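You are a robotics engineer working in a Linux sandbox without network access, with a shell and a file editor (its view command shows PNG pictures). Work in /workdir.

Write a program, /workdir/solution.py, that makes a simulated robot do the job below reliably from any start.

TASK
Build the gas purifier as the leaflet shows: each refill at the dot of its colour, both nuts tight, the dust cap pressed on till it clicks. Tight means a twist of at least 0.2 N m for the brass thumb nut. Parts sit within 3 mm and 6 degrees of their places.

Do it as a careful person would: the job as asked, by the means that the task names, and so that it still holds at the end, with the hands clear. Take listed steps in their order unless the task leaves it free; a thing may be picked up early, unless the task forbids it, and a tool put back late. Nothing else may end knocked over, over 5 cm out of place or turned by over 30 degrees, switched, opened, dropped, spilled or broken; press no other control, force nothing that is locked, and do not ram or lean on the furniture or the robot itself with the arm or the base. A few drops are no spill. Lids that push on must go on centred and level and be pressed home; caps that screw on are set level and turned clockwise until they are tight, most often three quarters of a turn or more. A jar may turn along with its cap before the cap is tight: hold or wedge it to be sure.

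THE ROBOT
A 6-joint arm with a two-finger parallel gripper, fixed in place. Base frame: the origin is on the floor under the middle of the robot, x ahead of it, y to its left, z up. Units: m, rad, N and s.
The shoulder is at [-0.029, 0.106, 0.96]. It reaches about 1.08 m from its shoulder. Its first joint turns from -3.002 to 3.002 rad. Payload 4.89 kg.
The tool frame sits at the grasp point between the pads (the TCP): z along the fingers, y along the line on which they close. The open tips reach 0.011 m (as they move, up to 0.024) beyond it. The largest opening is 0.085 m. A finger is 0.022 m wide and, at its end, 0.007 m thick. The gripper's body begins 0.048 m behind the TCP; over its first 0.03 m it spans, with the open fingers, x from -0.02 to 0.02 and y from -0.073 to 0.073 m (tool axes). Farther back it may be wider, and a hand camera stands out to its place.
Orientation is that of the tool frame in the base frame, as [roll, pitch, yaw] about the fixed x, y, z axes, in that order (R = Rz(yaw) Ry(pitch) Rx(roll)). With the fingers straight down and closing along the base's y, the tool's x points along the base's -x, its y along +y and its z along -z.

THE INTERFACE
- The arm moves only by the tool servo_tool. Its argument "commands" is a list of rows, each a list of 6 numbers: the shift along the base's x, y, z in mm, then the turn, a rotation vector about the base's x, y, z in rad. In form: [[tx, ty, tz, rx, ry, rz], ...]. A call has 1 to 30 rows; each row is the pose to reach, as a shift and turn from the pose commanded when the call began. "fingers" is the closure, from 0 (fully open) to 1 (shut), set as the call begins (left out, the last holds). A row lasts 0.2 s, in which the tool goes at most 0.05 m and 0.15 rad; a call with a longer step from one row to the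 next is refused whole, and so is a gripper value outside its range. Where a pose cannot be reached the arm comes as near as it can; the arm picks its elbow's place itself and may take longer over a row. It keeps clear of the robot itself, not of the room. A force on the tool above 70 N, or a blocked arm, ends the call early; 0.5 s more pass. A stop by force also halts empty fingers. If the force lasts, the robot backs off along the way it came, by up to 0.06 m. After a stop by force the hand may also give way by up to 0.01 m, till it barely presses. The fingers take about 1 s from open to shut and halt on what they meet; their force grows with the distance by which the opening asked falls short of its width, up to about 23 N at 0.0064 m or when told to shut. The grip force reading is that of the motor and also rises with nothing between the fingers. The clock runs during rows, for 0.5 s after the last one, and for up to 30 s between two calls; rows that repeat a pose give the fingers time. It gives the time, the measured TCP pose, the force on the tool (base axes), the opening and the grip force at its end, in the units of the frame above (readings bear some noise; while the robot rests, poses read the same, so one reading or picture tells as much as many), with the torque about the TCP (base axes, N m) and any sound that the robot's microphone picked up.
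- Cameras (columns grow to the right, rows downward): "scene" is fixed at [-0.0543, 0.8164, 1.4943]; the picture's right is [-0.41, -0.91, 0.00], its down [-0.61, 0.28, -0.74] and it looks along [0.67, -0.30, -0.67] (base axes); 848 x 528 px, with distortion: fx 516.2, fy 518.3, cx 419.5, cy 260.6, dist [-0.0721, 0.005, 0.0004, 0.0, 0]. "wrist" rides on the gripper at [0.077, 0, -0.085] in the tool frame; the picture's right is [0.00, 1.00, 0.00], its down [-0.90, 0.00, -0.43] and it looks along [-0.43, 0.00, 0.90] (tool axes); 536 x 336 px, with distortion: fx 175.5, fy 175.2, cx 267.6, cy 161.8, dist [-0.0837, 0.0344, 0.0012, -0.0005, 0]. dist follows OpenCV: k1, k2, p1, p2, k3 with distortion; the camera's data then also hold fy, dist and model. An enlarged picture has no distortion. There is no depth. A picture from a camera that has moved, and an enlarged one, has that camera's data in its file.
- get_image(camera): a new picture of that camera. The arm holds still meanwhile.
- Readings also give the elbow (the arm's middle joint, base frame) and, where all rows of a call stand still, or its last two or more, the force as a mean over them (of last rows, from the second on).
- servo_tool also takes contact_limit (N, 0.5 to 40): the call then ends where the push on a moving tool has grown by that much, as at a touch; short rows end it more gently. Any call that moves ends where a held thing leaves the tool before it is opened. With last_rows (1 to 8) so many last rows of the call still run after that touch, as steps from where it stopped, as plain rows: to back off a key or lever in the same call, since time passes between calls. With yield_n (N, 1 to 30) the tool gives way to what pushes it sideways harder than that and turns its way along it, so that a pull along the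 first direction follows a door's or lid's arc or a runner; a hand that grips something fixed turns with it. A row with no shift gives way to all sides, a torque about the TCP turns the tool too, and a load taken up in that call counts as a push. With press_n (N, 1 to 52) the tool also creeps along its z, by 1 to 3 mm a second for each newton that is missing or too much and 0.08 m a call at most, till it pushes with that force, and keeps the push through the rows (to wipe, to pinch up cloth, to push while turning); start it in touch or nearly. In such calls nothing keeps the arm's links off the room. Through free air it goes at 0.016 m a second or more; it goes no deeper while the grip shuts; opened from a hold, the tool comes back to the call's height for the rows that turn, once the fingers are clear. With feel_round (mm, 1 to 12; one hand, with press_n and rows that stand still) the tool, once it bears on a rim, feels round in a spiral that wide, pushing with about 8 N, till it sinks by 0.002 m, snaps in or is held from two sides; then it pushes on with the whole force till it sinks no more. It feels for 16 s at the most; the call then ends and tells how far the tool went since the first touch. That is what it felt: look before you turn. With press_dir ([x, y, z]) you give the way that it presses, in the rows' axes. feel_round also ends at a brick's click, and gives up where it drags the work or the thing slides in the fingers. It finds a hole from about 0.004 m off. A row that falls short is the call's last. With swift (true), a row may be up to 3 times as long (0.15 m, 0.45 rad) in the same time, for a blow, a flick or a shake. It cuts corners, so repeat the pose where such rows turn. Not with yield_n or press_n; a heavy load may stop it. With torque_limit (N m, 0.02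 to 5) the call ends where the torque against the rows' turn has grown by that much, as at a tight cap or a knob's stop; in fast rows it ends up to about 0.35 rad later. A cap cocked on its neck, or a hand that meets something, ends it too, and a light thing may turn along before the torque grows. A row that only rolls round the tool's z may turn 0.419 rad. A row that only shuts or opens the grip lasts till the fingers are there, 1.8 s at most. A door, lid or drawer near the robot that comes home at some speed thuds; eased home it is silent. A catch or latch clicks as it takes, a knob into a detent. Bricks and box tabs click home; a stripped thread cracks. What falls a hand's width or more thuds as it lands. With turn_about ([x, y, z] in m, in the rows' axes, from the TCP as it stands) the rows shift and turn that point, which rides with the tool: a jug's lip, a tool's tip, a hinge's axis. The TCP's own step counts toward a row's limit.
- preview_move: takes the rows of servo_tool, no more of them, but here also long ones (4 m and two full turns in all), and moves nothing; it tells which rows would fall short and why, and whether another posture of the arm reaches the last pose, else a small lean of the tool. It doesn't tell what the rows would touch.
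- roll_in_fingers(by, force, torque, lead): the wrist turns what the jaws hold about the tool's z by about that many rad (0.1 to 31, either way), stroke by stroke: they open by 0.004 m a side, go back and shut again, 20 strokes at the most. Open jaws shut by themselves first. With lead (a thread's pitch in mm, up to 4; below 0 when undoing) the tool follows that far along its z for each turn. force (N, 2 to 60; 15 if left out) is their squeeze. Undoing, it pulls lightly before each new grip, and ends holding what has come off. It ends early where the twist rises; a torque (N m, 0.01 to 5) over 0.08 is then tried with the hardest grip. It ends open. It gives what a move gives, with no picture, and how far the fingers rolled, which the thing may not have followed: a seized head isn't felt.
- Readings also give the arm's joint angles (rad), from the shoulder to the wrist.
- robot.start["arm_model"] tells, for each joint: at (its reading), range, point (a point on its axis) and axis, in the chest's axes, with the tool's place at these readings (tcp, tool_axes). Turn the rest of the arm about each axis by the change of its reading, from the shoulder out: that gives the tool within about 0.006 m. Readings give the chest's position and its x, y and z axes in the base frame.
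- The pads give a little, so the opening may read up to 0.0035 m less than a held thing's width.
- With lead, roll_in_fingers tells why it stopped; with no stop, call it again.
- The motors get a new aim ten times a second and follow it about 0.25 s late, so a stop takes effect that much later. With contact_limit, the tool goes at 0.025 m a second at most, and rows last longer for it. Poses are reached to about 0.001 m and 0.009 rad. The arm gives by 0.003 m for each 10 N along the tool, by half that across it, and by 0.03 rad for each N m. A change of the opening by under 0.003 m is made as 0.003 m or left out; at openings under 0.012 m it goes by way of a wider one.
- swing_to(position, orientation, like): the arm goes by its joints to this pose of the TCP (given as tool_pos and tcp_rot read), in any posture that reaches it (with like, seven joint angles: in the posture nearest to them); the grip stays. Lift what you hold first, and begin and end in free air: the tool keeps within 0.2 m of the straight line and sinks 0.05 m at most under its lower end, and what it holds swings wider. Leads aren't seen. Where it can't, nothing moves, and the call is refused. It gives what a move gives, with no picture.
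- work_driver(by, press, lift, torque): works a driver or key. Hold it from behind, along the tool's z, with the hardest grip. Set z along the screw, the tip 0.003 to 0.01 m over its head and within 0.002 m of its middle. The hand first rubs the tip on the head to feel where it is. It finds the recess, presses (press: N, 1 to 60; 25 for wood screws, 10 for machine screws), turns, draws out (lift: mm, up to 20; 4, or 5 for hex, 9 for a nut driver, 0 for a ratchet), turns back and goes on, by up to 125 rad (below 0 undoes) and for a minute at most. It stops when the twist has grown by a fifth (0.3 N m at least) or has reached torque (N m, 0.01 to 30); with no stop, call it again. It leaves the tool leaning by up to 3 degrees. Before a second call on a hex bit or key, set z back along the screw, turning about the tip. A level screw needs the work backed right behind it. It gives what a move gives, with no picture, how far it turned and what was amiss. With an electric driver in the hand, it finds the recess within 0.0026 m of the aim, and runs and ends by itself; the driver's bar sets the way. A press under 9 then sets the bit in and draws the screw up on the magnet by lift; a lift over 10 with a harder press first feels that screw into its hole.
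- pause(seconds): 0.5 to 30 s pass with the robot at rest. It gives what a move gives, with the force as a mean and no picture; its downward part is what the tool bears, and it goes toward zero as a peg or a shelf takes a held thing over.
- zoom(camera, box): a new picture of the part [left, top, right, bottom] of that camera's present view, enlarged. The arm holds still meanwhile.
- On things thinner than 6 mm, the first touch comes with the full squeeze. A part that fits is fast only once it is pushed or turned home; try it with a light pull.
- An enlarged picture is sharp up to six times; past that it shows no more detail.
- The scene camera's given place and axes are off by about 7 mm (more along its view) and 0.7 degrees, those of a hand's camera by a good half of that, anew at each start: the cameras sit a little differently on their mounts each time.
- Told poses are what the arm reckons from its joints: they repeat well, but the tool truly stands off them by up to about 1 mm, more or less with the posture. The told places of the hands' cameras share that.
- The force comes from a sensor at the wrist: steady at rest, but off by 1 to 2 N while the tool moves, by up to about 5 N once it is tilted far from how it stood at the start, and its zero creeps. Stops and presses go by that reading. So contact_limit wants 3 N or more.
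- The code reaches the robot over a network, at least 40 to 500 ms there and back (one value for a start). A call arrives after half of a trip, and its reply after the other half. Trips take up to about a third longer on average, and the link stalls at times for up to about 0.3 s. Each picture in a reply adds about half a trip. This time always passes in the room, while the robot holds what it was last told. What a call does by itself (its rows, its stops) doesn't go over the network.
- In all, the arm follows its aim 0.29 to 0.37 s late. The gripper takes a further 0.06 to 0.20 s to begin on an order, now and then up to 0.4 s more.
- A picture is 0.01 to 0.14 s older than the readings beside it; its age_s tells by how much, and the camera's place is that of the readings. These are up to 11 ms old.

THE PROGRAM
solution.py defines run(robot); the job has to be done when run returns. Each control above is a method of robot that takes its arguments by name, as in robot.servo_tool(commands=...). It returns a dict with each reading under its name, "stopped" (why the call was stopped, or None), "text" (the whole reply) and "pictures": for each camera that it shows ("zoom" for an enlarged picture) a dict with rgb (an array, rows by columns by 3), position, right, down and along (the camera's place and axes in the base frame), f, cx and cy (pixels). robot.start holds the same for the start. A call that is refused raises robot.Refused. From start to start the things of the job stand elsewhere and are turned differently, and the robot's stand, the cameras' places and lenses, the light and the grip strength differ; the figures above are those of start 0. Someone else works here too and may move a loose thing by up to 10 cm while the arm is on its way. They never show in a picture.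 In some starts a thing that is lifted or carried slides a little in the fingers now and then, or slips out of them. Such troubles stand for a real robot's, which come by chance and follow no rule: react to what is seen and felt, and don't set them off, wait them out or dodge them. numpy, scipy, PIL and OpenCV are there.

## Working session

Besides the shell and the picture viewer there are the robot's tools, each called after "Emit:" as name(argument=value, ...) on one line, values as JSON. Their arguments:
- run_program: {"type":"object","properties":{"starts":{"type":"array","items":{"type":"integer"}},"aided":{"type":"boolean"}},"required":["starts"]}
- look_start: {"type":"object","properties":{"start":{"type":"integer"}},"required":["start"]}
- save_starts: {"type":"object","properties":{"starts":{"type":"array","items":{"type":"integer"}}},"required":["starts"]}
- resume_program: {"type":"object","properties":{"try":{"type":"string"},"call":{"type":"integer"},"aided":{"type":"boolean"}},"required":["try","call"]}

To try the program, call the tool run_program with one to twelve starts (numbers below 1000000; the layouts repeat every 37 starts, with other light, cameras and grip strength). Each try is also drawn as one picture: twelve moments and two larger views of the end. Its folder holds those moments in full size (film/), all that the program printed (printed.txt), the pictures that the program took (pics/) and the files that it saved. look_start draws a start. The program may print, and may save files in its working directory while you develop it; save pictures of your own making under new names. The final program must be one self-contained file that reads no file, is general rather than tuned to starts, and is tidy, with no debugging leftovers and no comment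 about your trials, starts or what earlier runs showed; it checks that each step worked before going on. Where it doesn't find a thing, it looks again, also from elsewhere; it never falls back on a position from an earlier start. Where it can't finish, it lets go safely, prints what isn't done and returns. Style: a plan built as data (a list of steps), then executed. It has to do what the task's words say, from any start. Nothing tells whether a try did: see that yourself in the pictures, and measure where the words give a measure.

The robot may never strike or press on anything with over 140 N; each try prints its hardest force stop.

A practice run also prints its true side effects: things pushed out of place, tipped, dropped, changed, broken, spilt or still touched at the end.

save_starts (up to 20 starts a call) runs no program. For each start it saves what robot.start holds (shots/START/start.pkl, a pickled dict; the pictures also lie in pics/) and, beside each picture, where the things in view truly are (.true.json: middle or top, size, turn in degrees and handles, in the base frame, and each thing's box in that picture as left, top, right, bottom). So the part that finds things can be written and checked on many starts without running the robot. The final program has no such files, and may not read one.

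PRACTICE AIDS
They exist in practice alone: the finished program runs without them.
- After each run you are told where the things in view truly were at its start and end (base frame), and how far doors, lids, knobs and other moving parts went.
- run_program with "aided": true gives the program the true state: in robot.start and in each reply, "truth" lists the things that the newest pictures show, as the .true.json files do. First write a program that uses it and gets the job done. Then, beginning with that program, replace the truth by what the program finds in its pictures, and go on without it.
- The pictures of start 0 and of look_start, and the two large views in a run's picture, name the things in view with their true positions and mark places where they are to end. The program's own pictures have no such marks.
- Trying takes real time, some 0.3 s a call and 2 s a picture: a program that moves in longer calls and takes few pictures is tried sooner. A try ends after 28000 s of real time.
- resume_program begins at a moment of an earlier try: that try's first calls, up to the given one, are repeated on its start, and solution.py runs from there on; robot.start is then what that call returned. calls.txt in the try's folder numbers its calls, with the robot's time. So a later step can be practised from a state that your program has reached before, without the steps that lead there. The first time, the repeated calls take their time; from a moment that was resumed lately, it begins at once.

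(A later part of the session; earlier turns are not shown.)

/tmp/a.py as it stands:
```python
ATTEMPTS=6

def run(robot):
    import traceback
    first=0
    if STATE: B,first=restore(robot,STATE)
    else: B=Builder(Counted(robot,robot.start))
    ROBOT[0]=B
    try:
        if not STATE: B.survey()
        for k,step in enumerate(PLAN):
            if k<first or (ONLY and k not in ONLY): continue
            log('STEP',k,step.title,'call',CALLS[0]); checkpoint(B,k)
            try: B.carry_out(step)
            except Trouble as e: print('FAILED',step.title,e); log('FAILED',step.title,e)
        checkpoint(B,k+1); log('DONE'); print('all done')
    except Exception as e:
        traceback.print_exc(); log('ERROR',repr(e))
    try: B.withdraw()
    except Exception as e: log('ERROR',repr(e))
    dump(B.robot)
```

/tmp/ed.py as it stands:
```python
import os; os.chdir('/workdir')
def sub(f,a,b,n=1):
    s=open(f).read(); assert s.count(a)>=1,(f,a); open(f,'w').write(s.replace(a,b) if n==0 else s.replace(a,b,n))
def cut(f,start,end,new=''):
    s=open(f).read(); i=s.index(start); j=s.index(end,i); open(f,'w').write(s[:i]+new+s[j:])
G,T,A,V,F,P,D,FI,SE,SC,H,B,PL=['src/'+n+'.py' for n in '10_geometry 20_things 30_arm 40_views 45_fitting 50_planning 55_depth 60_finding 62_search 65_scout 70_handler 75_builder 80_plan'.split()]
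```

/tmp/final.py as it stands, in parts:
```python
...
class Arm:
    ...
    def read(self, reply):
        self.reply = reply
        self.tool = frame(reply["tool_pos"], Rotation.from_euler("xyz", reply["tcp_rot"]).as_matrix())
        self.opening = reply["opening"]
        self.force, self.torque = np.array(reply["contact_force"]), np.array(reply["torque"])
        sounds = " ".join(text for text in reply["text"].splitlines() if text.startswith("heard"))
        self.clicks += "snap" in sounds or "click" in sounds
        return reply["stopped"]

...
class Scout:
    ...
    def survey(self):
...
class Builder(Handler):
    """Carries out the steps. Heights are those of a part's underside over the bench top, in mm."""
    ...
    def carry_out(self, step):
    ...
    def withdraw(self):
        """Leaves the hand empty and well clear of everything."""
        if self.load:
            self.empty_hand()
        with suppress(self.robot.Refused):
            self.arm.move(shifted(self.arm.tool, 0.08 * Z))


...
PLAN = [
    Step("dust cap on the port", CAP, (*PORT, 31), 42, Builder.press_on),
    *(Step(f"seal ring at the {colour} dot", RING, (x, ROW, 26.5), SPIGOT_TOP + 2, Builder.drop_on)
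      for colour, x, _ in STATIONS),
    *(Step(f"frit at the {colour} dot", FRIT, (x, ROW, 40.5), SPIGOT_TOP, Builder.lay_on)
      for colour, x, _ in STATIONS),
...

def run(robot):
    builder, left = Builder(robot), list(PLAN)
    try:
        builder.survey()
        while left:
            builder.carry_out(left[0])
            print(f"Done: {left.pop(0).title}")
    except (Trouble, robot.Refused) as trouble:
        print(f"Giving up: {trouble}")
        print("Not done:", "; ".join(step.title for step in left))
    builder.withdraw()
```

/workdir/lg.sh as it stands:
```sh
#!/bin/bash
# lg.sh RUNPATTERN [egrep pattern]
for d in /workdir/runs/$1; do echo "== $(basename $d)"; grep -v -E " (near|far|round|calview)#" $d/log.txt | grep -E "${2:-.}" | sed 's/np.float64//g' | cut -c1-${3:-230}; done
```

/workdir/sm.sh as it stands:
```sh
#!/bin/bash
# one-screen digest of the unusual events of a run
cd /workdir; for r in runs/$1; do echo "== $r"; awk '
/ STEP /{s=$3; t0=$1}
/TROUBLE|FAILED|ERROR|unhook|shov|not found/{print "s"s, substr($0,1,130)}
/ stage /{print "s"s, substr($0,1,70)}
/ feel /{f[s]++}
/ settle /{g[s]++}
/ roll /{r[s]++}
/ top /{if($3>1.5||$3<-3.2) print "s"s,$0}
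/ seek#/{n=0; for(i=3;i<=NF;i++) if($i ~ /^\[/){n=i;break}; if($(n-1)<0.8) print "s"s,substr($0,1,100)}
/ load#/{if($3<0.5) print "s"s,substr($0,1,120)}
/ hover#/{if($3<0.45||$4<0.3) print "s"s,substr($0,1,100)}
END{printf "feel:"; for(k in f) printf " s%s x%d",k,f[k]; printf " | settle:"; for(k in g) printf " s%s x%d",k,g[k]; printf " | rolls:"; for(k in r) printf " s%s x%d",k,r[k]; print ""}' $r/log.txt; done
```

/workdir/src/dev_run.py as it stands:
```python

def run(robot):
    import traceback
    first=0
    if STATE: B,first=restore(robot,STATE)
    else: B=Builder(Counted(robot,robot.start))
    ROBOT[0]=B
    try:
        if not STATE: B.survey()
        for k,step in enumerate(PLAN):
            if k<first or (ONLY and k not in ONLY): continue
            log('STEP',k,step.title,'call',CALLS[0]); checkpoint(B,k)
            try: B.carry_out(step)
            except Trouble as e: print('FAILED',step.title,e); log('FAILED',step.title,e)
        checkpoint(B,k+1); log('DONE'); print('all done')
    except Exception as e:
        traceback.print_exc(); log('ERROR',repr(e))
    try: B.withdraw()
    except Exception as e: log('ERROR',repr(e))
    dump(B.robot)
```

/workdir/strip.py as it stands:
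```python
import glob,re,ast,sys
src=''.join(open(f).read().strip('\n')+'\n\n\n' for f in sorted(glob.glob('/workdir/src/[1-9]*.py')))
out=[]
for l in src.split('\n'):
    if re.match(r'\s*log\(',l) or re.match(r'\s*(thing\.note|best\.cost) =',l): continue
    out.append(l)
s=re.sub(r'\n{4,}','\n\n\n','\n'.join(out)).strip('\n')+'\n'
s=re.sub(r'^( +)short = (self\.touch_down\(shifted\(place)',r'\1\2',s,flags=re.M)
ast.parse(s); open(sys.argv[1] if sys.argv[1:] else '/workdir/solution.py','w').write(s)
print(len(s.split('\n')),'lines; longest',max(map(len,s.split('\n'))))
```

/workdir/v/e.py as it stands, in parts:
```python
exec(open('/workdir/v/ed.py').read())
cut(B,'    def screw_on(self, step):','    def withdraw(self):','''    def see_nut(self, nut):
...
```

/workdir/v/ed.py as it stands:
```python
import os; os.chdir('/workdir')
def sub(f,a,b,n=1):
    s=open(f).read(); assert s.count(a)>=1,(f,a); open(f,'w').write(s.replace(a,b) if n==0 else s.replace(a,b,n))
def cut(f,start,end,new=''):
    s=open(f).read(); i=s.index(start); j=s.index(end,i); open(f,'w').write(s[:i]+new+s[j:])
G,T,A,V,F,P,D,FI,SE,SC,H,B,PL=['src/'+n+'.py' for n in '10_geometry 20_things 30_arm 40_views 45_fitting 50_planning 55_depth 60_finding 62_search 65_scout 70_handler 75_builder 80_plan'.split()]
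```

```bash
cd /workdir; python3 - <<'E'
exec(open('/workdir/v/ed.py').read())
sub(A,"        self.reply = reply\n","        self.reply = reply  # log\n")
sub('strip.py',"if re.match(r'\\s*log\\(',l) or","if re.match(r'\\s*log\\(',l) or l.endswith('# log') or")
s=open('strip.py').read()
s='\n'.join(l for l in s.split('\n') if 'short = ' not in l)
open('strip.py','w').write(s)
open('src/90_run.py','w').write('''

def run(robot):
    builder, left = Builder(robot), list(PLAN)
    try:
        builder.survey()
        while left:
            builder.carry_out(left[0])
            print(f"Done: {left.pop(0).title}")
    except Exception as trouble:        # whatever it is, the hand still has to let go safely
        print(f"Giving up: {trouble}")
        print("Not done:", "; ".join(step.title for step in left))
    builder.withdraw()
''')
E
python3 strip.py /tmp/final.py; python3 v/unused.py /tmp/final.py; awk 'length>120' /tmp/final.py; grep -n -i -E 'log|start [0-9]|run [0-9]|trial|debug|TODO' /tmp/final.py | head -40
```

```text
2230 lines; longest 120
unused def run
unused const _
unused const _
unused const _
unused const _
unused const _
unused local glass_tint light
unused local edges eye
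unused local rule light
undefined rest 513
577:    def logs(self):
578:        return np.log(cv2.GaussianBlur(self.rgb.astype(np.float32), (0, 0), 0.8) + 12)
582:        """Lightness, redness and blueness, as logarithms and against the bench top."""
583:        red, green, blue = cv2.split(self.logs - self.camera.white.astype(np.float32))
622:        self.white = np.log(np.median(pixels[pixels[:, 1] >= np.percentile(pixels[:, 1], 70)], 0) + 12.0)
696:    profile = pick_pixels(view.logs, grid).mean(2) @ thing.kind.channels
731:    def at(trial):
732:        for freedom, part in zip(freedoms, np.split(trial, cuts)):
1354:        trial = Thing(kind, pose)
1355:        freedom = Freedom(trial, (3 * MM,) * 3 + (turns, turns, 0), centre, turn_axes=pose[:3, :3])
1356:        return fit(views, [trial], [freedom], 3.5 * MM, known) + rate(trial, views) / 2 + 0.05 * (not turns), trial.pose
1384:        trial = Thing(kind, start)
1385:        shares = [sharpen(trial, views, known, False, tilt=0.1 if kind.round else 0.3) for _ in range(3)]
1386:        return shares[-1] + rate(trial, views) / 2, trial
1395:    def evidence(trial):
1396:        found = [edges for view in views if (edges := find_edges(view, Thing(marked, trial), 1 * MM, known))]
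1397:        return 5 * trial[2, 2] + sum(np.sum(edges.weights * (np.abs(edges.misses()) < 2) - 0.35) for edges in found)
```

```bash
cd /workdir; python3 - <<'E'
exec(open('/workdir/v/ed.py').read())
sub('src/90_run.py','''            print(f"Done: {left.pop(0).title}")
''','''            print(f"Done: {left[0].title}")
            del left[0]
''')
E
echo "ATTEMPTS=6" > /tmp/a.py; cat src/dev_run.py >> /tmp/a.py; ./dev.sh - - "" /tmp/a.py; python3 -c "import ast;ast.parse(open('solution.py').read())"
```

```text
(no output)
```

Emit:
run_program(starts=[31,32,33,12], aided=true)

```text
start 31: the program ran to its end; ended at 1445 s after 698 calls; force stops 0; side effects: none; picture: runs/054_start31/film.png
truly, at the start (base frame, m): purifier base middle [0.461, 0.466, 0.838], turned -135.0 degrees; red seal ring middle [0.148, 0.665, 0.768], turned -45.0 degrees; bronze frit middle [0.198, 0.714, 0.768], turned -45.0 degrees; blue moisture refill middle [0.392, 0.718, 0.794], turned -20.0 degrees; clear sleeve middle [0.669, 0.49, 0.801], turned -169.0 degrees; sleeve head middle [0.629, 0.325, 0.772], turned -45.0 degrees; red seal ring middle [0.202, 0.612, 0.768], turned -45.0 degrees; bronze frit middle [0.251, 0.661, 0.768], turned -45.0 degrees; green oxygen refill middle [0.308, 0.857, 0.773], turned -28.0 degrees; clear sleeve middle [0.682, 0.379, 0.809], turned 179.0 degrees; sleeve head middle [0.682, 0.272, 0.772], turned -45.0 degrees; red seal ring middle [0.255, 0.559, 0.768], turned -45.0 degrees; bronze frit middle [0.304, 0.608, 0.768], turned -45.0 degrees; black hydrocarbon refill middle [0.315, 0.725, 0.794], turned -45.0 degrees; clear sleeve middle [0.851, 0.165, 0.767], turned -139.0 degrees; sleeve head middle [0.735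, 0.219, 0.772], turned -45.0 degrees
truly, at the end (base frame, m): purifier base middle [0.461, 0.466, 0.838], turned -135.0 degrees; red seal ring middle [0.414, 0.416, 0.779], turned -157.0 degrees; bronze frit middle [0.415, 0.417, 0.795], turned -106.0 degrees; blue moisture refill middle [0.5, 0.5, 0.836], turned 5.0 degrees; clear sleeve middle [0.457, 0.458, 0.833], turned 157.0 degrees; sleeve head middle [0.5, 0.501, 0.889], turned -10.0 degrees; red seal ring middle [0.457, 0.459, 0.779], turned 169.0 degrees; bronze frit middle [0.457, 0.459, 0.795], turned -154.0 degrees; green oxygen refill middle [0.457, 0.459, 0.836], turned -132.0 degrees; clear sleeve middle [0.5, 0.5, 0.833], turned 163.0 degrees; sleeve head middle [0.457, 0.459, 0.889], turned -40.0 degrees; red seal ring middle [0.5, 0.5, 0.779], turned -42.0 degrees; bronze frit middle [0.5, 0.501, 0.795], turned 157.0 degrees; black hydrocarbon refill middle [0.414, 0.416, 0.836], turned -91.0 degrees; clear sleeve middle [0.415, 0.416, 0.833], turned 151.0 degrees; sleeve head middle [0.415, 0.417, 0.889], turned -40.0 degrees
all done

start 32: the program ran to its end; ended at 1516 s after 713 calls; force stops 0; side effects: none; picture: runs/054_start32/film.png
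truly, at the start (base frame, m): purifier base middle [0.544, 0.518, 0.838], turned -111.0 degrees; red seal ring middle [0.223, 0.743, 0.768], turned -43.0 degrees; bronze frit middle [0.271, 0.794, 0.768], turned -43.0 degrees; blue moisture refill middle [0.524, 0.696, 0.786], turned -60.0 degrees; clear sleeve middle [0.926, 0.242, 0.801], turned 64.0 degrees; sleeve head middle [0.7, 0.396, 0.772], turned -45.0 degrees; red seal ring middle [0.278, 0.692, 0.768], turned -43.0 degrees; bronze frit middle [0.326, 0.743, 0.768], turned -43.0 degrees; green oxygen refill middle [0.432, 0.839, 0.794], turned 138.0 degrees; clear sleeve middle [0.742, 0.599, 0.801], turned -65.0 degrees; sleeve head middle [0.773, 0.367, 0.772], turned 70.0 degrees; red seal ring middle [0.333, 0.641, 0.768], turned -43.0 degrees; bronze frit middle [0.381, 0.692, 0.768], turned -43.0 degrees; black hydrocarbon refill middle [0.409, 0.79, 0.794], turned 129.0 degrees; clear sleeve middle [0.669, 0.535, 0.767], turned 50.0 degrees; sleeve head middle [0.832, 0.31, 0.772], turned 130.0 degrees
truly, at the end (base frame, m): purifier base middle [0.544, 0.517, 0.838], turned -111.0 degrees; red seal ring middle [0.523, 0.453, 0.779], turned -63.0 degrees; bronze frit middle [0.523, 0.453, 0.795], turned -79.0 degrees; blue moisture refill middle [0.566, 0.564, 0.836], turned 19.0 degrees; clear sleeve middle [0.567, 0.564, 0.833], turned 73.0 degrees; sleeve head middle [0.566, 0.564, 0.889], turned 44.0 degrees; red seal ring middle [0.544, 0.509, 0.779], turned -167.0 degrees; bronze frit middle [0.545, 0.508, 0.795], turned -129.0 degrees; green oxygen refill middle [0.544, 0.509, 0.836], turned 130.0 degrees; clear sleeve middle [0.545, 0.509, 0.833], turned -77.0 degrees; sleeve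 head middle [0.545, 0.508, 0.889], turned 120.0 degrees; red seal ring middle [0.566, 0.564, 0.779], turned 4.0 degrees; black hydrocarbon refill middle [0.523, 0.453, 0.836], turned -162.0 degrees; clear sleeve middle [0.523, 0.452, 0.833], turned 40.0 degrees; sleeve head middle [0.523, 0.453, 0.889], turned -162.0 degrees; teal clamp bar middle [0.544, 0.509, 0.903], turned 69.0 degrees
thumb nut at the blue end: the thumb nut is not where it was seen
all done

start 33: the program ran to its end; ended at 1972 s after 902 calls; force stops 0; side effects: none; picture: runs/054_start33/film.png
truly, at the start (base frame, m): purifier base middle [0.504, 0.561, 0.838], turned 39.0 degrees; red seal ring middle [0.205, 0.735, 0.768], turned -49.0 degrees; bronze frit middle [0.258, 0.781, 0.768], turned -49.0 degrees; blue moisture refill middle [0.492, 0.787, 0.769], turned 129.0 degrees; clear sleeve middle [0.879, 0.44, 0.801], turned -15.0 degrees; sleeve head middle [0.7, 0.396, 0.772], turned -45.0 degrees; red seal ring middle [0.255, 0.679, 0.768], turned -49.0 degrees; bronze frit middle [0.307, 0.724, 0.768], turned -49.0 degrees; green oxygen refill middle [0.35, 0.877, 0.794], turned -24.0 degrees; clear sleeve middle [0.836, 0.494, 0.801], turned 81.0 degrees; sleeve head middle [0.753, 0.343, 0.772], turned -45.0 degrees; red seal ring middle [0.304, 0.622, 0.768], turned -49.0 degrees; bronze frit middle [0.357, 0.668, 0.768], turned -49.0 degrees; black hydrocarbon refill middle [0.403, 0.795, 0.794], turned 47.0 degrees; clear sleeve middle [0.669, 0.588, 0.801], turned 48.0 degrees; sleeve head middle [0.806, 0.29, 0.772], turned -45.0 degrees
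truly, at the end (base frame, m): purifier base middle [0.504, 0.561, 0.838], turned 39.0 degrees; red seal ring middle [0.554, 0.605, 0.779], turned 114.0 degrees; bronze frit middle [0.554, 0.605, 0.795], turned 60.0 degrees; blue moisture refill middle [0.462, 0.53, 0.836], turned -169.0 degrees; clear sleeve middle [0.555, 0.605, 0.833], turned 137.0 degrees; sleeve head middle [0.462, 0.53, 0.889], turned -60.0 degrees; red seal ring middle [0.508, 0.568, 0.779], turned 14.0 degrees; bronze frit middle [0.508, 0.568, 0.795], turned 21.0 degrees; green oxygen refill middle [0.508, 0.568, 0.836], turned 85.0 degrees; clear sleeve middle [0.508, 0.568, 0.833], turned 144.0 degrees; sleeve head middle [0.509, 0.568, 0.889], turned -26.0 degrees; red seal ring middle [0.461, 0.53, 0.779], turned -15.0 degrees; bronze frit middle [0.461, 0.53, 0.795], turned -29.0 degrees; black hydrocarbon refill middle [0.555, 0.606, 0.836], turned -14.0 degrees; clear sleeve middle [0.462, 0.53, 0.833], turned 93.0 degrees; sleeve head middle [0.555, 0.606, 0.889], turned 41.0 degrees
sleeve at the blue dot: stopped in row 4: the held thing left the tool; the commanded pose is now the measured one
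sleeve head at the blue dot: stopped in row 1: the held thing left the tool; the commanded pose is now the measured one
sleeve head at the black dot: stopped in row 10: the held thing left the tool; the commanded pose is now the measured one
all done

start 12: the program ran to its end; ended at 1502 s after 772 calls; force stops 0; side effects: none; picture: runs/054_start12/film.png
truly, at the start (base frame, m): purifier base middle [0.611, -0.119, 0.838], turned -21.0 degrees; red seal ring middle [0.525, 0.265, 0.768], turned -90.0 degrees; bronze frit middle [0.595, 0.265, 0.768], turned -90.0 degrees; blue moisture refill middle [0.692, 0.079, 0.794], turned -91.0 degrees; clear sleeve middle [0.792, -0.411, 0.801], turned 150.0 degrees; sleeve head middle [0.625, -0.315, 0.772], turned -90.0 degrees; red seal ring middle [0.525, 0.19, 0.768], turned -90.0 degrees; bronze frit middle [0.595, 0.19, 0.768], turned -90.0 degrees; green oxygen refill middle [0.76, 0.355, 0.786], turned -143.0 degrees; clear sleeve middle [0.745, -0.559, 0.801], turned 171.0 degrees; sleeve head middle [0.625, -0.39, 0.772], turned -90.0 degrees; red seal ring middle [0.525, 0.115, 0.768], turned -90.0 degrees; bronze frit middle [0.595, 0.115, 0.768], turned -90.0 degrees; black hydrocarbon refill middle [0.717, 0.195, 0.794], turned -77.0 degrees; clear sleeve middle [0.713, -0.427, 0.809], turned 152.0 degrees; sleeve head middle [0.625, -0.465, 0.772], turned -90.0 degrees
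truly, at the end (base frame, m): purifier base middle [0.611, -0.119, 0.838], turned -21.0 degrees; red seal ring middle [0.675, -0.141, 0.779], turned 54.0 degrees; bronze frit middle [0.675, -0.141, 0.795], turned 12.0 degrees; blue moisture refill middle [0.563, -0.098, 0.836], turned -92.0 degrees; clear sleeve middle [0.62, -0.119, 0.833], turned -140.0 degrees; sleeve head middle [0.563, -0.098, 0.889], turned 39.0 degrees; red seal ring middle [0.619, -0.119, 0.779], turned -83.0 degrees; bronze frit middle [0.62, -0.119, 0.795], turned -42.0 degrees; green oxygen refill middle [0.619, -0.119, 0.836], turned -103.0 degrees; clear sleeve middle [0.676, -0.141, 0.833], turned -109.0 degrees; sleeve head middle [0.619, -0.119, 0.889], turned 39.0 degrees; red seal ring middle [0.562, -0.098, 0.779], turned -31.0 degrees; bronze frit middle [0.563, -0.098, 0.795], turned -71.0 degrees; black hydrocarbon refill middle [0.675, -0.14, 0.836], turned -76.0 degrees; clear sleeve middle [0.564, -0.098, 0.833], turned -146.0 degrees; sleeve head middle [0.675, -0.141, 0.889], turned 29.0 degrees
sleeve at the blue dot: stopped in row 5: the held thing left the tool; the commanded pose is now the measured one
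sleeve head at the green dot: stopped in row 1: the held thing left the tool; the commanded pose is now the measured one
all done
```

```bash
cd /workdir; ./sm.sh '054_*' | cut -c1-200; ./lg.sh '054_*' '^==|nut#|roll' 140 | cut -c1-140 | grep -E '==|twist|nut#' | awk '/==/{print;next}{a[NR]=$0; print}' | grep -E '==|twist' | cut -c1-150
```

```text
== runs/054_start12
s10  680.4 TROUBLE stopped in row 5: the held thing left the tool; the commanded pose is now the measured one
s10  747.8 load#157 0.49 [0.49 0.48 0.36 0.39 0.31 0.33 0.30 0.31 0.27] [0.17 0.04 -0.02] [0.18 0.14 -0.00] 34.80
s14  919.4 TROUBLE stopped in row 1: the held thing left the tool; the commanded pose is now the measured one
feel: s6 x1 s18 x1 | settle: s1 x1 s2 x1 s3 x1 | rolls: s17 x3 s18 x3 s19 x1
== runs/054_start31
s8  549.1 stage (np.float64(2.1440281123365796), -75, [7, 15], np.float64
s8  588.5 stage (np.float64(2.279507161677465), -62, [28, 62], np.float64
s12  803.5 stage (np.float64(0.11357656546898023), 45, [45, 45], np.float6
feel: | settle: s2 x1 s3 x1 | rolls: s17 x3 s18 x3 s19 x1
== runs/054_start32
s8  568.4 stage (np.float64(4.0800343724917125), -62, [62, 62], np.float6
s12  784.1 stage (np.float64(0.7680596936724963), -55, [35, 55], np.float6
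s12  789.6 hover#141 0.44 0.70 [0.99 0.30 -0.02]
s17 1057.9 hover#185 0.01 0.00 [0.11 -0.76 0.00]
s17 1057.9 TROUBLE the thumb nut is not where it was seen
feel: s5 x1 s12 x1 s16 x1 s18 x1 | settle: s2 x1 s3 x1 | rolls: s17 x3 s18 x3 s19 x1
== runs/054_start33
s7  610.4 stage (np.float64(4.3829217235987725), -90, [12, 0], np.float64
s7  652.1 stage (np.float64(0.25893736697698555), -45, [45, 45], np.float
s8  744.0 stage (np.float64(0.9729767632247379), -45, [45, 45], np.float6
s9  831.3 hover#129 0.78 0.23 [0.42 -0.84 0.07]
s10  888.0 TROUBLE stopped in row 4: the held thing left the tool; the commanded pose is now the measured one
s11  999.6 stage (np.float64(0.00229363848634998), -45, [45, 45], np.float
s12 1082.5 stage (np.float64(0.0018946459948055137), -45, [45, 45], np.flo
s13 1185.1 TROUBLE stopped in row 1: the held thing left the tool; the commanded pose is now the measured one
s15 1344.8 TROUBLE stopped in row 10: the held thing left the tool; the commanded pose is now the measured one
s15 1401.8 stage (np.float64(0.20303238685946748), -45, [28, 45], np.float
feel: | settle: s1 x1 s2 x1 s3 x1 | rolls: s17 x3 s18 x3 s19 x1
== 054_start12
1275.6 roll the twist at the wrist rose to the torque asked for 0]] | fingers rolled: 2.269 | strokes: 3 | stopped: the twist at the wrist r
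1474.6 roll the twist at the wrist rose to the torque asked for 0]] | fingers rolled: 2.286 | strokes: 3 | stopped: the twist at the wrist r
1497.5 roll the twist at the wrist rose to the torque asked for 0]] | fingers rolled: 0.017 | strokes: 2 | stopped: the twist at the wrist r
== 054_start31
1217.0 roll the twist at the wrist rose to the torque asked for 0]] | fingers rolled: 5.358 | strokes: 4 | stopped: the twist at the wrist r
1418.7 roll the twist at the wrist rose to the torque asked for 0]] | fingers rolled: 5.358 | strokes: 4 | stopped: the twist at the wrist r
1440.2 roll the twist at the wrist rose to the torque asked for 0]] | fingers rolled: 0.017 | strokes: 2 | stopped: the twist at the wrist r
== 054_start32
1275.9 roll the twist at the wrist rose to the torque asked for 0]] | fingers rolled: 4.974 | strokes: 4 | stopped: the twist at the wrist r
1488.6 roll the twist at the wrist rose to the torque asked for 0]] | fingers rolled: 4.52 | strokes: 4 | stopped: the twist at the wrist ro
1510.7 roll the twist at the wrist rose to the torque asked for 0]] | fingers rolled: 0.0 | strokes: 2 | stopped: the twist at the wrist ros
== 054_start33
1734.8 roll the twist at the wrist rose to the torque asked for 0]] | fingers rolled: 2.286 | strokes: 3 | stopped: the twist at the wrist r
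1939.8 roll the twist at the wrist rose to the torque asked for 0]] | fingers rolled: 2.286 | strokes: 3 | stopped: the twist at the wrist r
1965.9 roll the twist at the wrist rose to the torque asked for 0]] | fingers rolled: 0.349 | strokes: 2 | stopped: the twist at the wrist r
```

View /workdir/runs/054_start33/film.png

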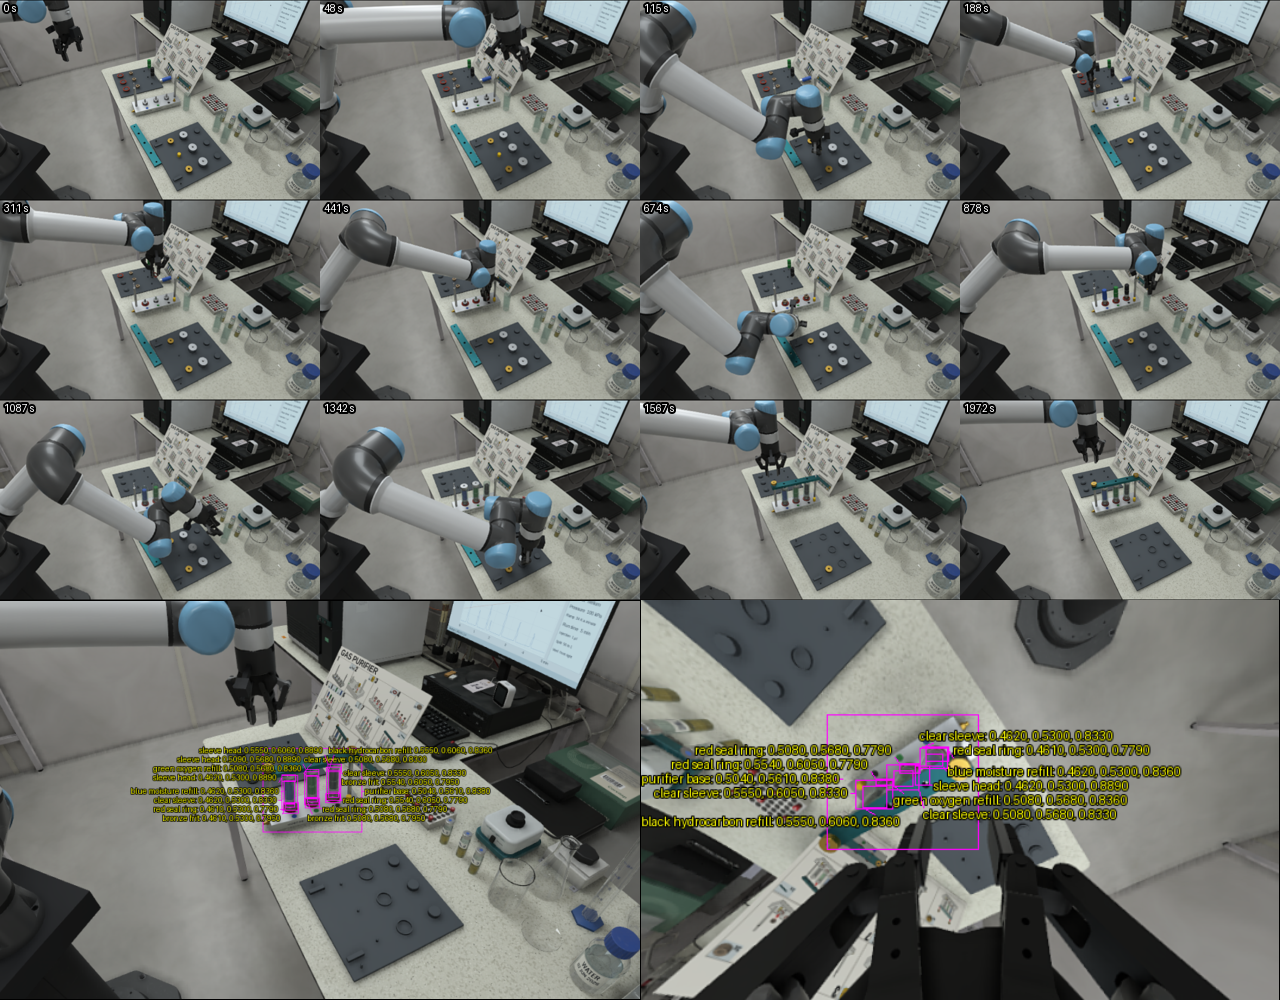

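```bash
cd /workdir; for d in runs/04[479]_* runs/05[1-4]_*; do [ -f $d/log.txt ] && echo "$(basename $d) $(grep -E '^ *[0-9.]+ (roll|STEP 1[789])' $d/log.txt | sed -E 's/.*STEP (1[789]).*/| s\1/; s/.*roll (None|the twist).*fingers rolled: ([-0-9.]+) \| strokes: ([0-9]+).*/\2(\3)/' | tr '\n' ' ')"; done; ./lg.sh '054_start33' '' 200 | awk '/STEP 17/,/DONE/' | grep -E 'nut#|roll|STEP'
```

```text
044_start11 
044_start15 | s17 19.548(7) 15.708(6) 2.286(3) | s18 19.548(7) 15.708(6) 2.286(3) | s19 0.017(2) 
044_start6 | s17 19.024(7) 15.708(6) 3.176(4) | s18 19.024(7) 15.708(6) 3.176(4) | s19 0.279(2) 
044_start8 | s17 16.057(6) 15.708(6) 6.388(5) | s18 15.882(6) 15.708(6) 6.632(5) | s19 0.0(2) 
047_start14 | s17 18.326(7) 15.708(6) 7.103(7) 0.0(2) | s18 18.675(7) 15.708(6) 3.543(4) | s19 1.484(5) 
047_start22 | s17 18.85(7) 15.708(6) 8.029(7) | s18 18.5(7) 15.708(6) 4.398(4) | s19 0.14(2) 
047_start24 
047_start4 | s17 20.42(7) 15.708(6) 12.584(7) 3.089(4) | s18 20.246(7) 15.708(6) 5.358(7) 6.842(7) | s19 4.992(4) 
049_start1 | s17 20.42(7) 15.708(6) 6.877(8) 10.42(9) 9.372(9) 0.576(2) | s18 20.246(7) 15.708(6) 5.201(7) 5.725(8) | s19 0.14(2) 
049_start11 | s17 17.977(7) 15.708(6) 4.433(4) | s18 18.326(7) 15.708(6) 3.979(5) | s19 0.0(2) 
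049_start14 | s17 18.326(7) 15.708(6) 3.979(4) | s18 18.675(7) 15.708(6) 3.543(4) | s19 5.952(6) 
049_start24 | s17 18.326(7) 15.708(6) 4.084(4) | s18 18.5(7) 15.708(6) 3.7(4) | s19 0.157(2) 
051_start10 | s17 17.279(7) 15.708(6) 8.343(8) 0.593(2) | s18 17.453(7) 15.708(6) 9.425(7) 0.0(2) | s19 5.219(8) 
051_start3 | s17 17.104(6) 15.708(6) 4.904(4) | s18 17.279(7) 15.708(6) 4.887(4) | s19 0.367(2) 
051_start6 | s17 19.024(7) 15.708(6) 3.56(4) | s18 19.024(7) 15.708(6) 3.176(4) | s19 0.017(2) 
051_start9 | s17 18.5(7) 15.708(6) 3.787(4) | s18 18.85(7) 15.708(6) 3.508(4) | s19 0.0(2) 
052_start13 | s17 17.453(7) 15.882(6) 8.343(8) 0.017(2) | s18 17.802(7) 15.708(6) 4.451(4) | s19 0.349(2) 
052_start17 | s17 18.326(7) 15.708(6) 3.91(4) | s18 18.675(7) 15.708(6) 3.473(4) | s19 0.0(2) 
052_start20 | s17 18.675(7) 15.708(6) 3.526(4) | s18 18.85(7) 15.882(6) 3.159(4) | s19 0.14(2) 
052_start21 | s17 18.85(7) 15.708(6) 4.032(5) | s18 19.199(7) 15.708(6) 4.433(4) | s19 10.455(10) 4.538(7) 
053_start23 | s17 18.326(7) 15.708(6) 3.997(4) | s18 18.675(7) 15.708(6) 3.543(4) | s19 0.14(2) 
053_start25 | s17 20.246(7) 15.708(6) 1.85(3) | s18 20.071(7) 15.708(6) 2.251(3) | s19 0.0(2) 
053_start27 | s17 18.326(7) 15.708(6) 3.944(4) | s18 18.675(7) 15.708(6) 3.927(4) | s19 0.14(2) 
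053_start29 | s17 17.104(6) 15.882(6) 5.341(4) | s18 17.279(7) 15.708(6) 4.887(4) | s19 0.017(2) 
054_start12 | s17 19.897(7) 15.708(6) 2.269(3) | s18 19.897(7) 15.533(6) 2.286(3) | s19 0.017(2) 
054_start31 | s17 17.104(6) 15.708(6) 5.358(4) | s18 17.104(6) 15.708(6) 5.358(4) | s19 0.017(2) 
054_start32 | s17 17.453(7) 15.708(6) 4.974(4) | s18 17.628(7) 15.708(6) 4.52(4) | s19 0.0(2) 
054_start33 | s17 19.722(7) 15.708(6) 2.286(3) | s18 19.722(7) 15.708(6) 2.286(3) | s19 0.349(2) 
1531.7 STEP 17 thumb nut at the blue end call 818
1568.6 nut#266 0.92 [-108.61 33.80 164.10] [-108.05 33.63 221.52]
1638.6 roll None 0]] | fingers rolled: 19.722 | strokes: 7 [0.06 0.11 -0.01] 40.00
1640.3 nut#267 0.98 [-106.65 33.93 160.41] [-107.77 34.30 184.12]
1706.2 roll None 0]] | fingers rolled: 15.708 | strokes: 6 [0.10 0.01 0.01] 40.50
1707.9 nut#268 0.98 [-106.65 34.17 157.67] [-107.84 34.36 185.02]
1734.8 roll the twist at the wrist rose to the torque asked for 0]] | fingers rolled: 2.286 | strokes: 3 | stopped: the twist at the wrist rose to the torque asked for [0.09 0.00 -0.01] 39.70
1736.6 nut#269 0.91 [-107.27 35.52 157.57] [-107.64 34.45 186.62]
1738.9 STEP 18 thumb nut at the black end call 856
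1775.8 nut#278 0.93 [107.30 33.48 165.38] [108.37 34.61 221.59]
1845.4 roll None 0]] | fingers rolled: 19.722 | strokes: 7 [-0.06 0.08 -0.01] 40.50
1847.1 nut#279 0.97 [109.24 33.83 162.10] [108.36 34.11 184.59]
1910.9 roll None 0]] | fingers rolled: 15.708 | strokes: 6 [0.00 0.00 0.01] 40.00
1912.7 nut#280 0.95 [109.14 33.77 159.35] [108.42 34.19 184.09]
1939.8 roll the twist at the wrist rose to the torque asked for 0]] | fingers rolled: 2.286 | strokes: 3 | stopped: the twist at the wrist rose to the torque asked for [0.06 -0.08 0.00] 39.70
1941.5 nut#281 0.96 [108.68 35.04 159.12] [108.11 33.80 187.39]
1944.0 STEP 19 first thumb nut still tight call 894
1949.2 nut#282 0.90 [-108.81 33.92 159.50] [-108.29 34.18 222.09]
1965.9 roll the twist at the wrist rose to the torque asked for 0]] | fingers rolled: 0.349 | strokes: 2 | stopped: the twist at the wrist rose to the torque asked for [0.02 0.02 0.00] 40.50
1967.6 nut#283 0.93 [-109.23 33.76 159.96] [-107.74 34.38 186.29]
```

```bash
cd /workdir; python3 strip.py; python3 v/unused.py solution.py | grep -v -E 'const _|light|eye|rest|def run'; grep -n -E '\blog\(|truth|pickle|open\(' solution.py; cp solution.py final_v1.py; head -30 solution.py; tail -42 solution.py
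```

```text
2231 lines; longest 120
578:        return np.log(cv2.GaussianBlur(self.rgb.astype(np.float32), (0, 0), 0.8) + 12)
622:        self.white = np.log(np.median(pixels[pixels[:, 1] >= np.percentile(pixels[:, 1], 70)], 0) + 12.0)
"""Builds the gas purifier in the order of its leaflet.

The job is a list of steps (PLAN). For each step the part is found with the cameras, gripped,
measured in the fingers, set in place by sight and touch, and checked there.
"""
from contextlib import suppress
from dataclasses import dataclass, field, replace
from functools import cached_property, lru_cache
from itertools import cycle, product

import cv2
import numpy as np
from scipy import ndimage
from scipy.spatial import ConvexHull, KDTree
from scipy.spatial.transform import Rotation

MM = 0.001
DEG = np.pi / 180
X, Y, Z = np.eye(3)


class Trouble(Exception):
    """An action did not go as it should."""


# ---------------------------------------------------------------------------------------------
# Geometry
# ---------------------------------------------------------------------------------------------

def norm(v):
        if self.load:
            self.empty_hand()
        with suppress(self.robot.Refused):
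            self.arm.move(shifted(self.arm.tool, 0.08 * Z))


# ---------------------------------------------------------------------------------------------
# The plan
# ---------------------------------------------------------------------------------------------

STATIONS = tuple(zip(("blue", "green", "black"), COLUMNS, REFILLS))
PLAN = [
    Step("dust cap on the port", CAP, (*PORT, 31), 42, Builder.press_on),
    *(Step(f"seal ring at the {colour} dot", RING, (x, ROW, 26.5), SPIGOT_TOP + 2, Builder.drop_on)
      for colour, x, _ in STATIONS),
    *(Step(f"frit at the {colour} dot", FRIT, (x, ROW, 40.5), SPIGOT_TOP, Builder.lay_on)
      for colour, x, _ in STATIONS),
    *(Step(f"{refill.name} at its dot", refill, (x, ROW, 49.5), SPIGOT_TOP, Builder.lay_on)
      for _, x, refill in STATIONS),
    *(Step(f"sleeve at the {colour} dot", SLEEVE, (x, ROW, 31.5), 122, Builder.lay_on)
      for colour, x, _ in STATIONS),
    *(Step(f"sleeve head at the {colour} dot", HEAD, (x, ROW, 125.5), 133.5, Builder.lay_on)
      for colour, x, _ in STATIONS),
    Step("clamp bar over the studs", BAR, (0, ROW, 145.5), STUD_TOP, Builder.lay_on),
    *(Step(f"thumb nut at the {colour} end", NUT, (x, ROW, 157.5), STUD_TOP, Builder.screw_on)
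      for colour, x in (("blue", -108), ("black", 108))),
    Step("first thumb nut still tight", NUT, (-108, ROW, 157.5), STUD_TOP, Builder.screw_on),
]


def run(robot):
    builder, left = Builder(robot), list(PLAN)
    try:
        builder.survey()
        while left:
            builder.carry_out(left[0])
            print(f"Done: {left[0].title}")
            del left[0]
    except Exception as trouble:        # whatever it is, the hand still has to let go safely
        print(f"Giving up: {trouble}")
        print("Not done:", "; ".join(step.title for step in left))
    builder.withdraw()
```

Emit:
run_program(starts=[102,103,104,105])

```text
start 102: the program ran to its end; ended at 1324 s after 675 calls; force stops 0; side effects: none; picture: runs/055_start102/film.png
truly, at the start (base frame, m): purifier base middle [0.594, 0.452, 0.838], turned -45.0 degrees; red seal ring middle [0.255, 0.629, 0.768], turned -45.0 degrees; bronze frit middle [0.304, 0.679, 0.768], turned -45.0 degrees; blue moisture refill middle [0.52, 0.618, 0.794], turned -93.0 degrees; clear sleeve middle [0.693, 0.55, 0.801], turned -155.0 degrees; sleeve head middle [0.783, 0.317, 0.772], turned 49.0 degrees; red seal ring middle [0.308, 0.576, 0.768], turned -45.0 degrees; bronze frit middle [0.357, 0.626, 0.768], turned -45.0 degrees; green oxygen refill middle [0.396, 0.718, 0.794], turned 46.0 degrees; clear sleeve middle [0.836, 0.441, 0.801], turned 152.0 degrees; sleeve head middle [0.788, 0.237, 0.772], turned -45.0 degrees; red seal ring middle [0.361, 0.523, 0.768], turned -45.0 degrees; bronze frit middle [0.41, 0.573, 0.768], turned -45.0 degrees; black hydrocarbon refill middle [0.421, 0.689, 0.794], turned -45.0 degrees; clear sleeve middle [0.969,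 0.169, 0.801], turned 35.0 degrees; sleeve head middle [0.84, 0.218, 0.772], turned -50.0 degrees
truly, at the end (base frame, m): purifier base middle [0.594, 0.452, 0.838], turned -45.0 degrees; red seal ring middle [0.644, 0.407, 0.779], turned -90.0 degrees; blue moisture refill middle [0.559, 0.492, 0.836], turned -78.0 degrees; clear sleeve middle [0.56, 0.491, 0.833], turned 170.0 degrees; sleeve head middle [0.602, 0.449, 0.889], turned 143.0 degrees; red seal ring middle [0.602, 0.449, 0.779], turned -116.0 degrees; bronze frit middle [0.602, 0.449, 0.795], turned -50.0 degrees; green oxygen refill middle [0.602, 0.449, 0.836], turned -29.0 degrees; clear sleeve middle [0.602, 0.45, 0.833], turned -143.0 degrees; sleeve head middle [0.559, 0.491, 0.889], turned 40.0 degrees; red seal ring middle [0.559, 0.491, 0.779], turned -58.0 degrees; bronze frit middle [0.56, 0.492, 0.795], turned -100.0 degrees; black hydrocarbon refill middle [0.644, 0.407, 0.836], turned -110.0 degrees; clear sleeve middle [0.644, 0.406, 0.833], turned 21.0 degrees; sleeve head middle [0.644, 0.406, 0.889], turned -5.0 degrees; teal clamp bar middle [0.603, 0.449, 0.903], turned 135.0 degrees
Done: dust cap on the port
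Done: seal ring at the blue dot
Done: seal ring at the green dot
Done: seal ring at the black dot
Done: frit at the blue dot
Done: frit at the green dot
Done: frit at the black dot
Done: blue refill at its dot
Done: green refill at its dot
Done: black refill at its dot
Done: sleeve at the blue dot
Done: sleeve at the green dot
Done: sleeve at the black dot
Done: sleeve head at the blue dot
Done: sleeve head at the green dot
Done: sleeve head at the black dot
Done: clamp bar over the studs
Done: thumb nut at the blue end
Done: thumb nut at the black end
Done: first thumb nut still tight

start 103: the program ran to its end; ended at 1492 s after 708 calls; force stops 0; side effects: none; picture: runs/055_start103/film.png
truly, at the start (base frame, m): purifier base middle [0.584, 0.469, 0.838], turned -134.0 degrees; red seal ring middle [0.171, 0.611, 0.768], turned -44.0 degrees; bronze frit middle [0.219, 0.662, 0.768], turned -44.0 degrees; blue moisture refill middle [0.41, 0.651, 0.794], turned -20.0 degrees; clear sleeve middle [0.855, 0.26, 0.809], turned 176.0 degrees; sleeve head middle [0.665, 0.29, 0.772], turned -45.0 degrees; red seal ring middle [0.225, 0.559, 0.768], turned -44.0 degrees; bronze frit middle [0.273, 0.61, 0.768], turned -44.0 degrees; green oxygen refill middle [0.368, 0.761, 0.786], turned -86.0 degrees; clear sleeve middle [0.689, 0.359, 0.809], turned -37.0 degrees; sleeve head middle [0.718, 0.237, 0.772], turned -45.0 degrees; red seal ring middle [0.279, 0.508, 0.768], turned -44.0 degrees; bronze frit middle [0.327, 0.558, 0.768], turned -44.0 degrees; black hydrocarbon refill middle [0.413, 0.727, 0.762], turned 135.0 degrees; clear sleeve middle [0.649, 0.421, 0.801], turned 36.0 degrees; sleeve head middle [0.771, 0.184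, 0.772], turned -45.0 degrees
truly, at the end (base frame, m): purifier base middle [0.583, 0.469, 0.838], turned -134.0 degrees; red seal ring middle [0.538, 0.419, 0.779], turned -146.0 degrees; bronze frit middle [0.538, 0.419, 0.795], turned -99.0 degrees; blue moisture refill middle [0.622, 0.505, 0.836], turned -54.0 degrees; clear sleeve middle [0.538, 0.419, 0.833], turned 171.0 degrees; sleeve head middle [0.621, 0.505, 0.889], turned -50.0 degrees; red seal ring middle [0.58, 0.462, 0.779], turned -104.0 degrees; bronze frit middle [0.58, 0.462, 0.795], turned -139.0 degrees; green oxygen refill middle [0.58, 0.462, 0.836], turned 179.0 degrees; clear sleeve middle [0.622, 0.505, 0.833], turned -52.0 degrees; sleeve head middle [0.579, 0.462, 0.889], turned -78.0 degrees; red seal ring middle [0.622, 0.505, 0.779], turned -35.0 degrees; bronze frit middle [0.622, 0.505, 0.795], turned 171.0 degrees; black hydrocarbon refill middle [0.538, 0.419, 0.836], turned 109.0 degrees; clear sleeve middle [0.58, 0.462, 0.833], turned 42.0 degrees; sleeve head middle [0.537, 0.419, 0.889], turned -60.0 degrees
Done: dust cap on the port
Done: seal ring at the blue dot
Done: seal ring at the green dot
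Done: seal ring at the black dot
Done: frit at the blue dot
Done: frit at the green dot
Done: frit at the black dot
Done: blue refill at its dot
Done: green refill at its dot
Done: black refill at its dot
Done: sleeve at the blue dot
Done: sleeve at the green dot
Done: sleeve at the black dot
Done: sleeve head at the blue dot
Done: sleeve head at the green dot
Done: sleeve head at the black dot
Done: clamp bar over the studs
Done: thumb nut at the blue end
Done: thumb nut at the black end
Done: first thumb nut still tight

start 104: the program ran to its end; ended at 2475 s after 1328 calls; force stops 0; side effects: none; picture: runs/055_start104/film.png
truly, at the start (base frame, m): purifier base middle [0.667, 0.456, 0.838], turned -28.0 degrees; red seal ring middle [0.325, 0.629, 0.768], turned -45.0 degrees; bronze frit middle [0.375, 0.679, 0.768], turned -45.0 degrees; blue moisture refill middle [0.541, 0.699, 0.794], turned 179.0 degrees; clear sleeve middle [0.856, 0.466, 0.801], turned 73.0 degrees; sleeve head middle [0.806, 0.29, 0.772], turned -45.0 degrees; red seal ring middle [0.378, 0.576, 0.768], turned -45.0 degrees; bronze frit middle [0.428, 0.626, 0.768], turned -45.0 degrees; green oxygen refill middle [0.398, 0.827, 0.786], turned 71.0 degrees; clear sleeve middle [0.802, 0.54, 0.801], turned 121.0 degrees; sleeve head middle [0.879, 0.264, 0.772], turned -56.0 degrees; red seal ring middle [0.431, 0.523, 0.768], turned -45.0 degrees; bronze frit middle [0.481, 0.573, 0.768], turned -45.0 degrees; black hydrocarbon refill middle [0.488, 0.764, 0.794], turned 113.0 degrees; clear sleeve middle [0.98, 0.194, 0.809], turned -160.0 degrees; sleeve head middle [0.912, 0.184, 0.772], turned -45.0 degrees
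truly, at the end (base frame, m): purifier base middle [0.667, 0.456, 0.838], turned -28.0 degrees; red seal ring middle [0.728, 0.427, 0.779], turned -45.0 degrees; bronze frit middle [0.728, 0.427, 0.795], turned 53.0 degrees; blue moisture refill middle [0.622, 0.483, 0.836], turned 131.0 degrees; clear sleeve middle [0.676, 0.455, 0.833], turned -9.0 degrees; sleeve head middle [0.622, 0.484, 0.889], turned -14.0 degrees; red seal ring middle [0.675, 0.455, 0.779], turned -103.0 degrees; bronze frit middle [0.675, 0.455, 0.795], turned -43.0 degrees; green oxygen refill middle [0.675, 0.455, 0.836], turned 103.0 degrees; clear sleeve middle [0.623, 0.484, 0.833], turned 119.0 degrees; sleeve head middle [0.675, 0.455, 0.889], turned -47.0 degrees; red seal ring middle [0.622, 0.484, 0.779], turned -15.0 degrees; bronze frit middle [0.622, 0.483, 0.795], turned -73.0 degrees; black hydrocarbon refill middle [0.727, 0.426, 0.836], turned 115.0 degrees; clear sleeve middle [0.728, 0.427, 0.833], turned -153.0 degrees; sleeve head middle [0.785, 0.356, 0.769], turned 73.0 degrees
Done: dust cap on the port
Done: seal ring at the blue dot
Done: seal ring at the green dot
Done: seal ring at the black dot
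Done: frit at the blue dot
Done: frit at the green dot
frit at the black dot: stopped in row 9: the held thing left the tool; the commanded pose is now the measured one
Done: frit at the black dot
Done: blue refill at its dot
Done: green refill at its dot
Done: black refill at its dot
Done: sleeve at the blue dot
Done: sleeve at the green dot
Done: sleeve at the black dot
Done: sleeve head at the blue dot
Done: sleeve head at the green dot
sleeve head at the black dot: stopped in row 11: the held thing left the tool; the commanded pose is now the measured one
sleeve head at the black dot: no loose sleeve head is to be seen
sleeve head at the black dot: no loose sleeve head is to be seen
sleeve head at the black dot: no loose sleeve head is to be seen
sleeve head at the black dot: no loose sleeve head is to be seen
sleeve head at the black dot: no loose sleeve head is to be seen
sleeve head at the black dot: no loose sleeve head is to be seen
Giving up: 7 attempts have failed
Not done: sleeve head at the black dot; clamp bar over the studs; thumb nut at the blue end; thumb nut at the black end; first thumb nut still tight

start 105: the program ran to its end; ended at 1422 s after 721 calls; force stops 0; side effects: none; picture: runs/055_start105/film.png
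truly, at the start (base frame, m): purifier base middle [0.461, 0.466, 0.838], turned -135.0 degrees; red seal ring middle [0.148, 0.665, 0.768], turned -45.0 degrees; bronze frit middle [0.198, 0.714, 0.768], turned -45.0 degrees; blue moisture refill middle [0.392, 0.718, 0.794], turned -20.0 degrees; clear sleeve middle [0.669, 0.49, 0.801], turned -169.0 degrees; sleeve head middle [0.629, 0.325, 0.772], turned -45.0 degrees; red seal ring middle [0.202, 0.612, 0.768], turned -45.0 degrees; bronze frit middle [0.251, 0.661, 0.768], turned -45.0 degrees; green oxygen refill middle [0.308, 0.857, 0.773], turned -28.0 degrees; clear sleeve middle [0.682, 0.379, 0.809], turned 179.0 degrees; sleeve head middle [0.682, 0.272, 0.772], turned -45.0 degrees; red seal ring middle [0.255, 0.559, 0.768], turned -45.0 degrees; bronze frit middle [0.304, 0.608, 0.768], turned -45.0 degrees; black hydrocarbon refill middle [0.315, 0.725, 0.794], turned -45.0 degrees; clear sleeve middle [0.851, 0.165, 0.767], turned -139.0 degrees; sleeve head middle [0.735, 0.219, 0.772], turned -45.0 degrees
truly, at the end (base frame, m): purifier base middle [0.46, 0.466, 0.838], turned -135.0 degrees; red seal ring middle [0.414, 0.416, 0.779], turned 179.0 degrees; bronze frit middle [0.414, 0.416, 0.795], turned -108.0 degrees; blue moisture refill middle [0.5, 0.5, 0.836], turned -16.0 degrees; clear sleeve middle [0.457, 0.458, 0.833], turned 158.0 degrees; sleeve head middle [0.499, 0.501, 0.889], turned 19.0 degrees; red seal ring middle [0.457, 0.458, 0.779], turned 159.0 degrees; bronze frit middle [0.457, 0.459, 0.795], turned -145.0 degrees; green oxygen refill middle [0.457, 0.459, 0.836], turned -145.0 degrees; clear sleeve middle [0.5, 0.501, 0.833], turned 168.0 degrees; sleeve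 head middle [0.456, 0.458, 0.889], turned -1.0 degrees; red seal ring middle [0.5, 0.5, 0.779], turned -22.0 degrees; bronze frit middle [0.5, 0.5, 0.795], turned -103.0 degrees; black hydrocarbon refill middle [0.414, 0.416, 0.836], turned -87.0 degrees; clear sleeve middle [0.415, 0.417, 0.833], turned 11.0 degrees; sleeve head middle [0.414, 0.416, 0.889], turned -50.0 degrees
Done: dust cap on the port
Done: seal ring at the blue dot
Done: seal ring at the green dot
Done: seal ring at the black dot
Done: frit at the blue dot
Done: frit at the green dot
Done: frit at the black dot
Done: blue refill at its dot
Done: green refill at its dot
Done: black refill at its dot
Done: sleeve at the blue dot
Done: sleeve at the green dot
Done: sleeve at the black dot
Done: sleeve head at the blue dot
Done: sleeve head at the green dot
Done: sleeve head at the black dot
Done: clamp bar over the studs
Done: thumb nut at the blue end
Done: thumb nut at the black end
Done: first thumb nut still tight
```

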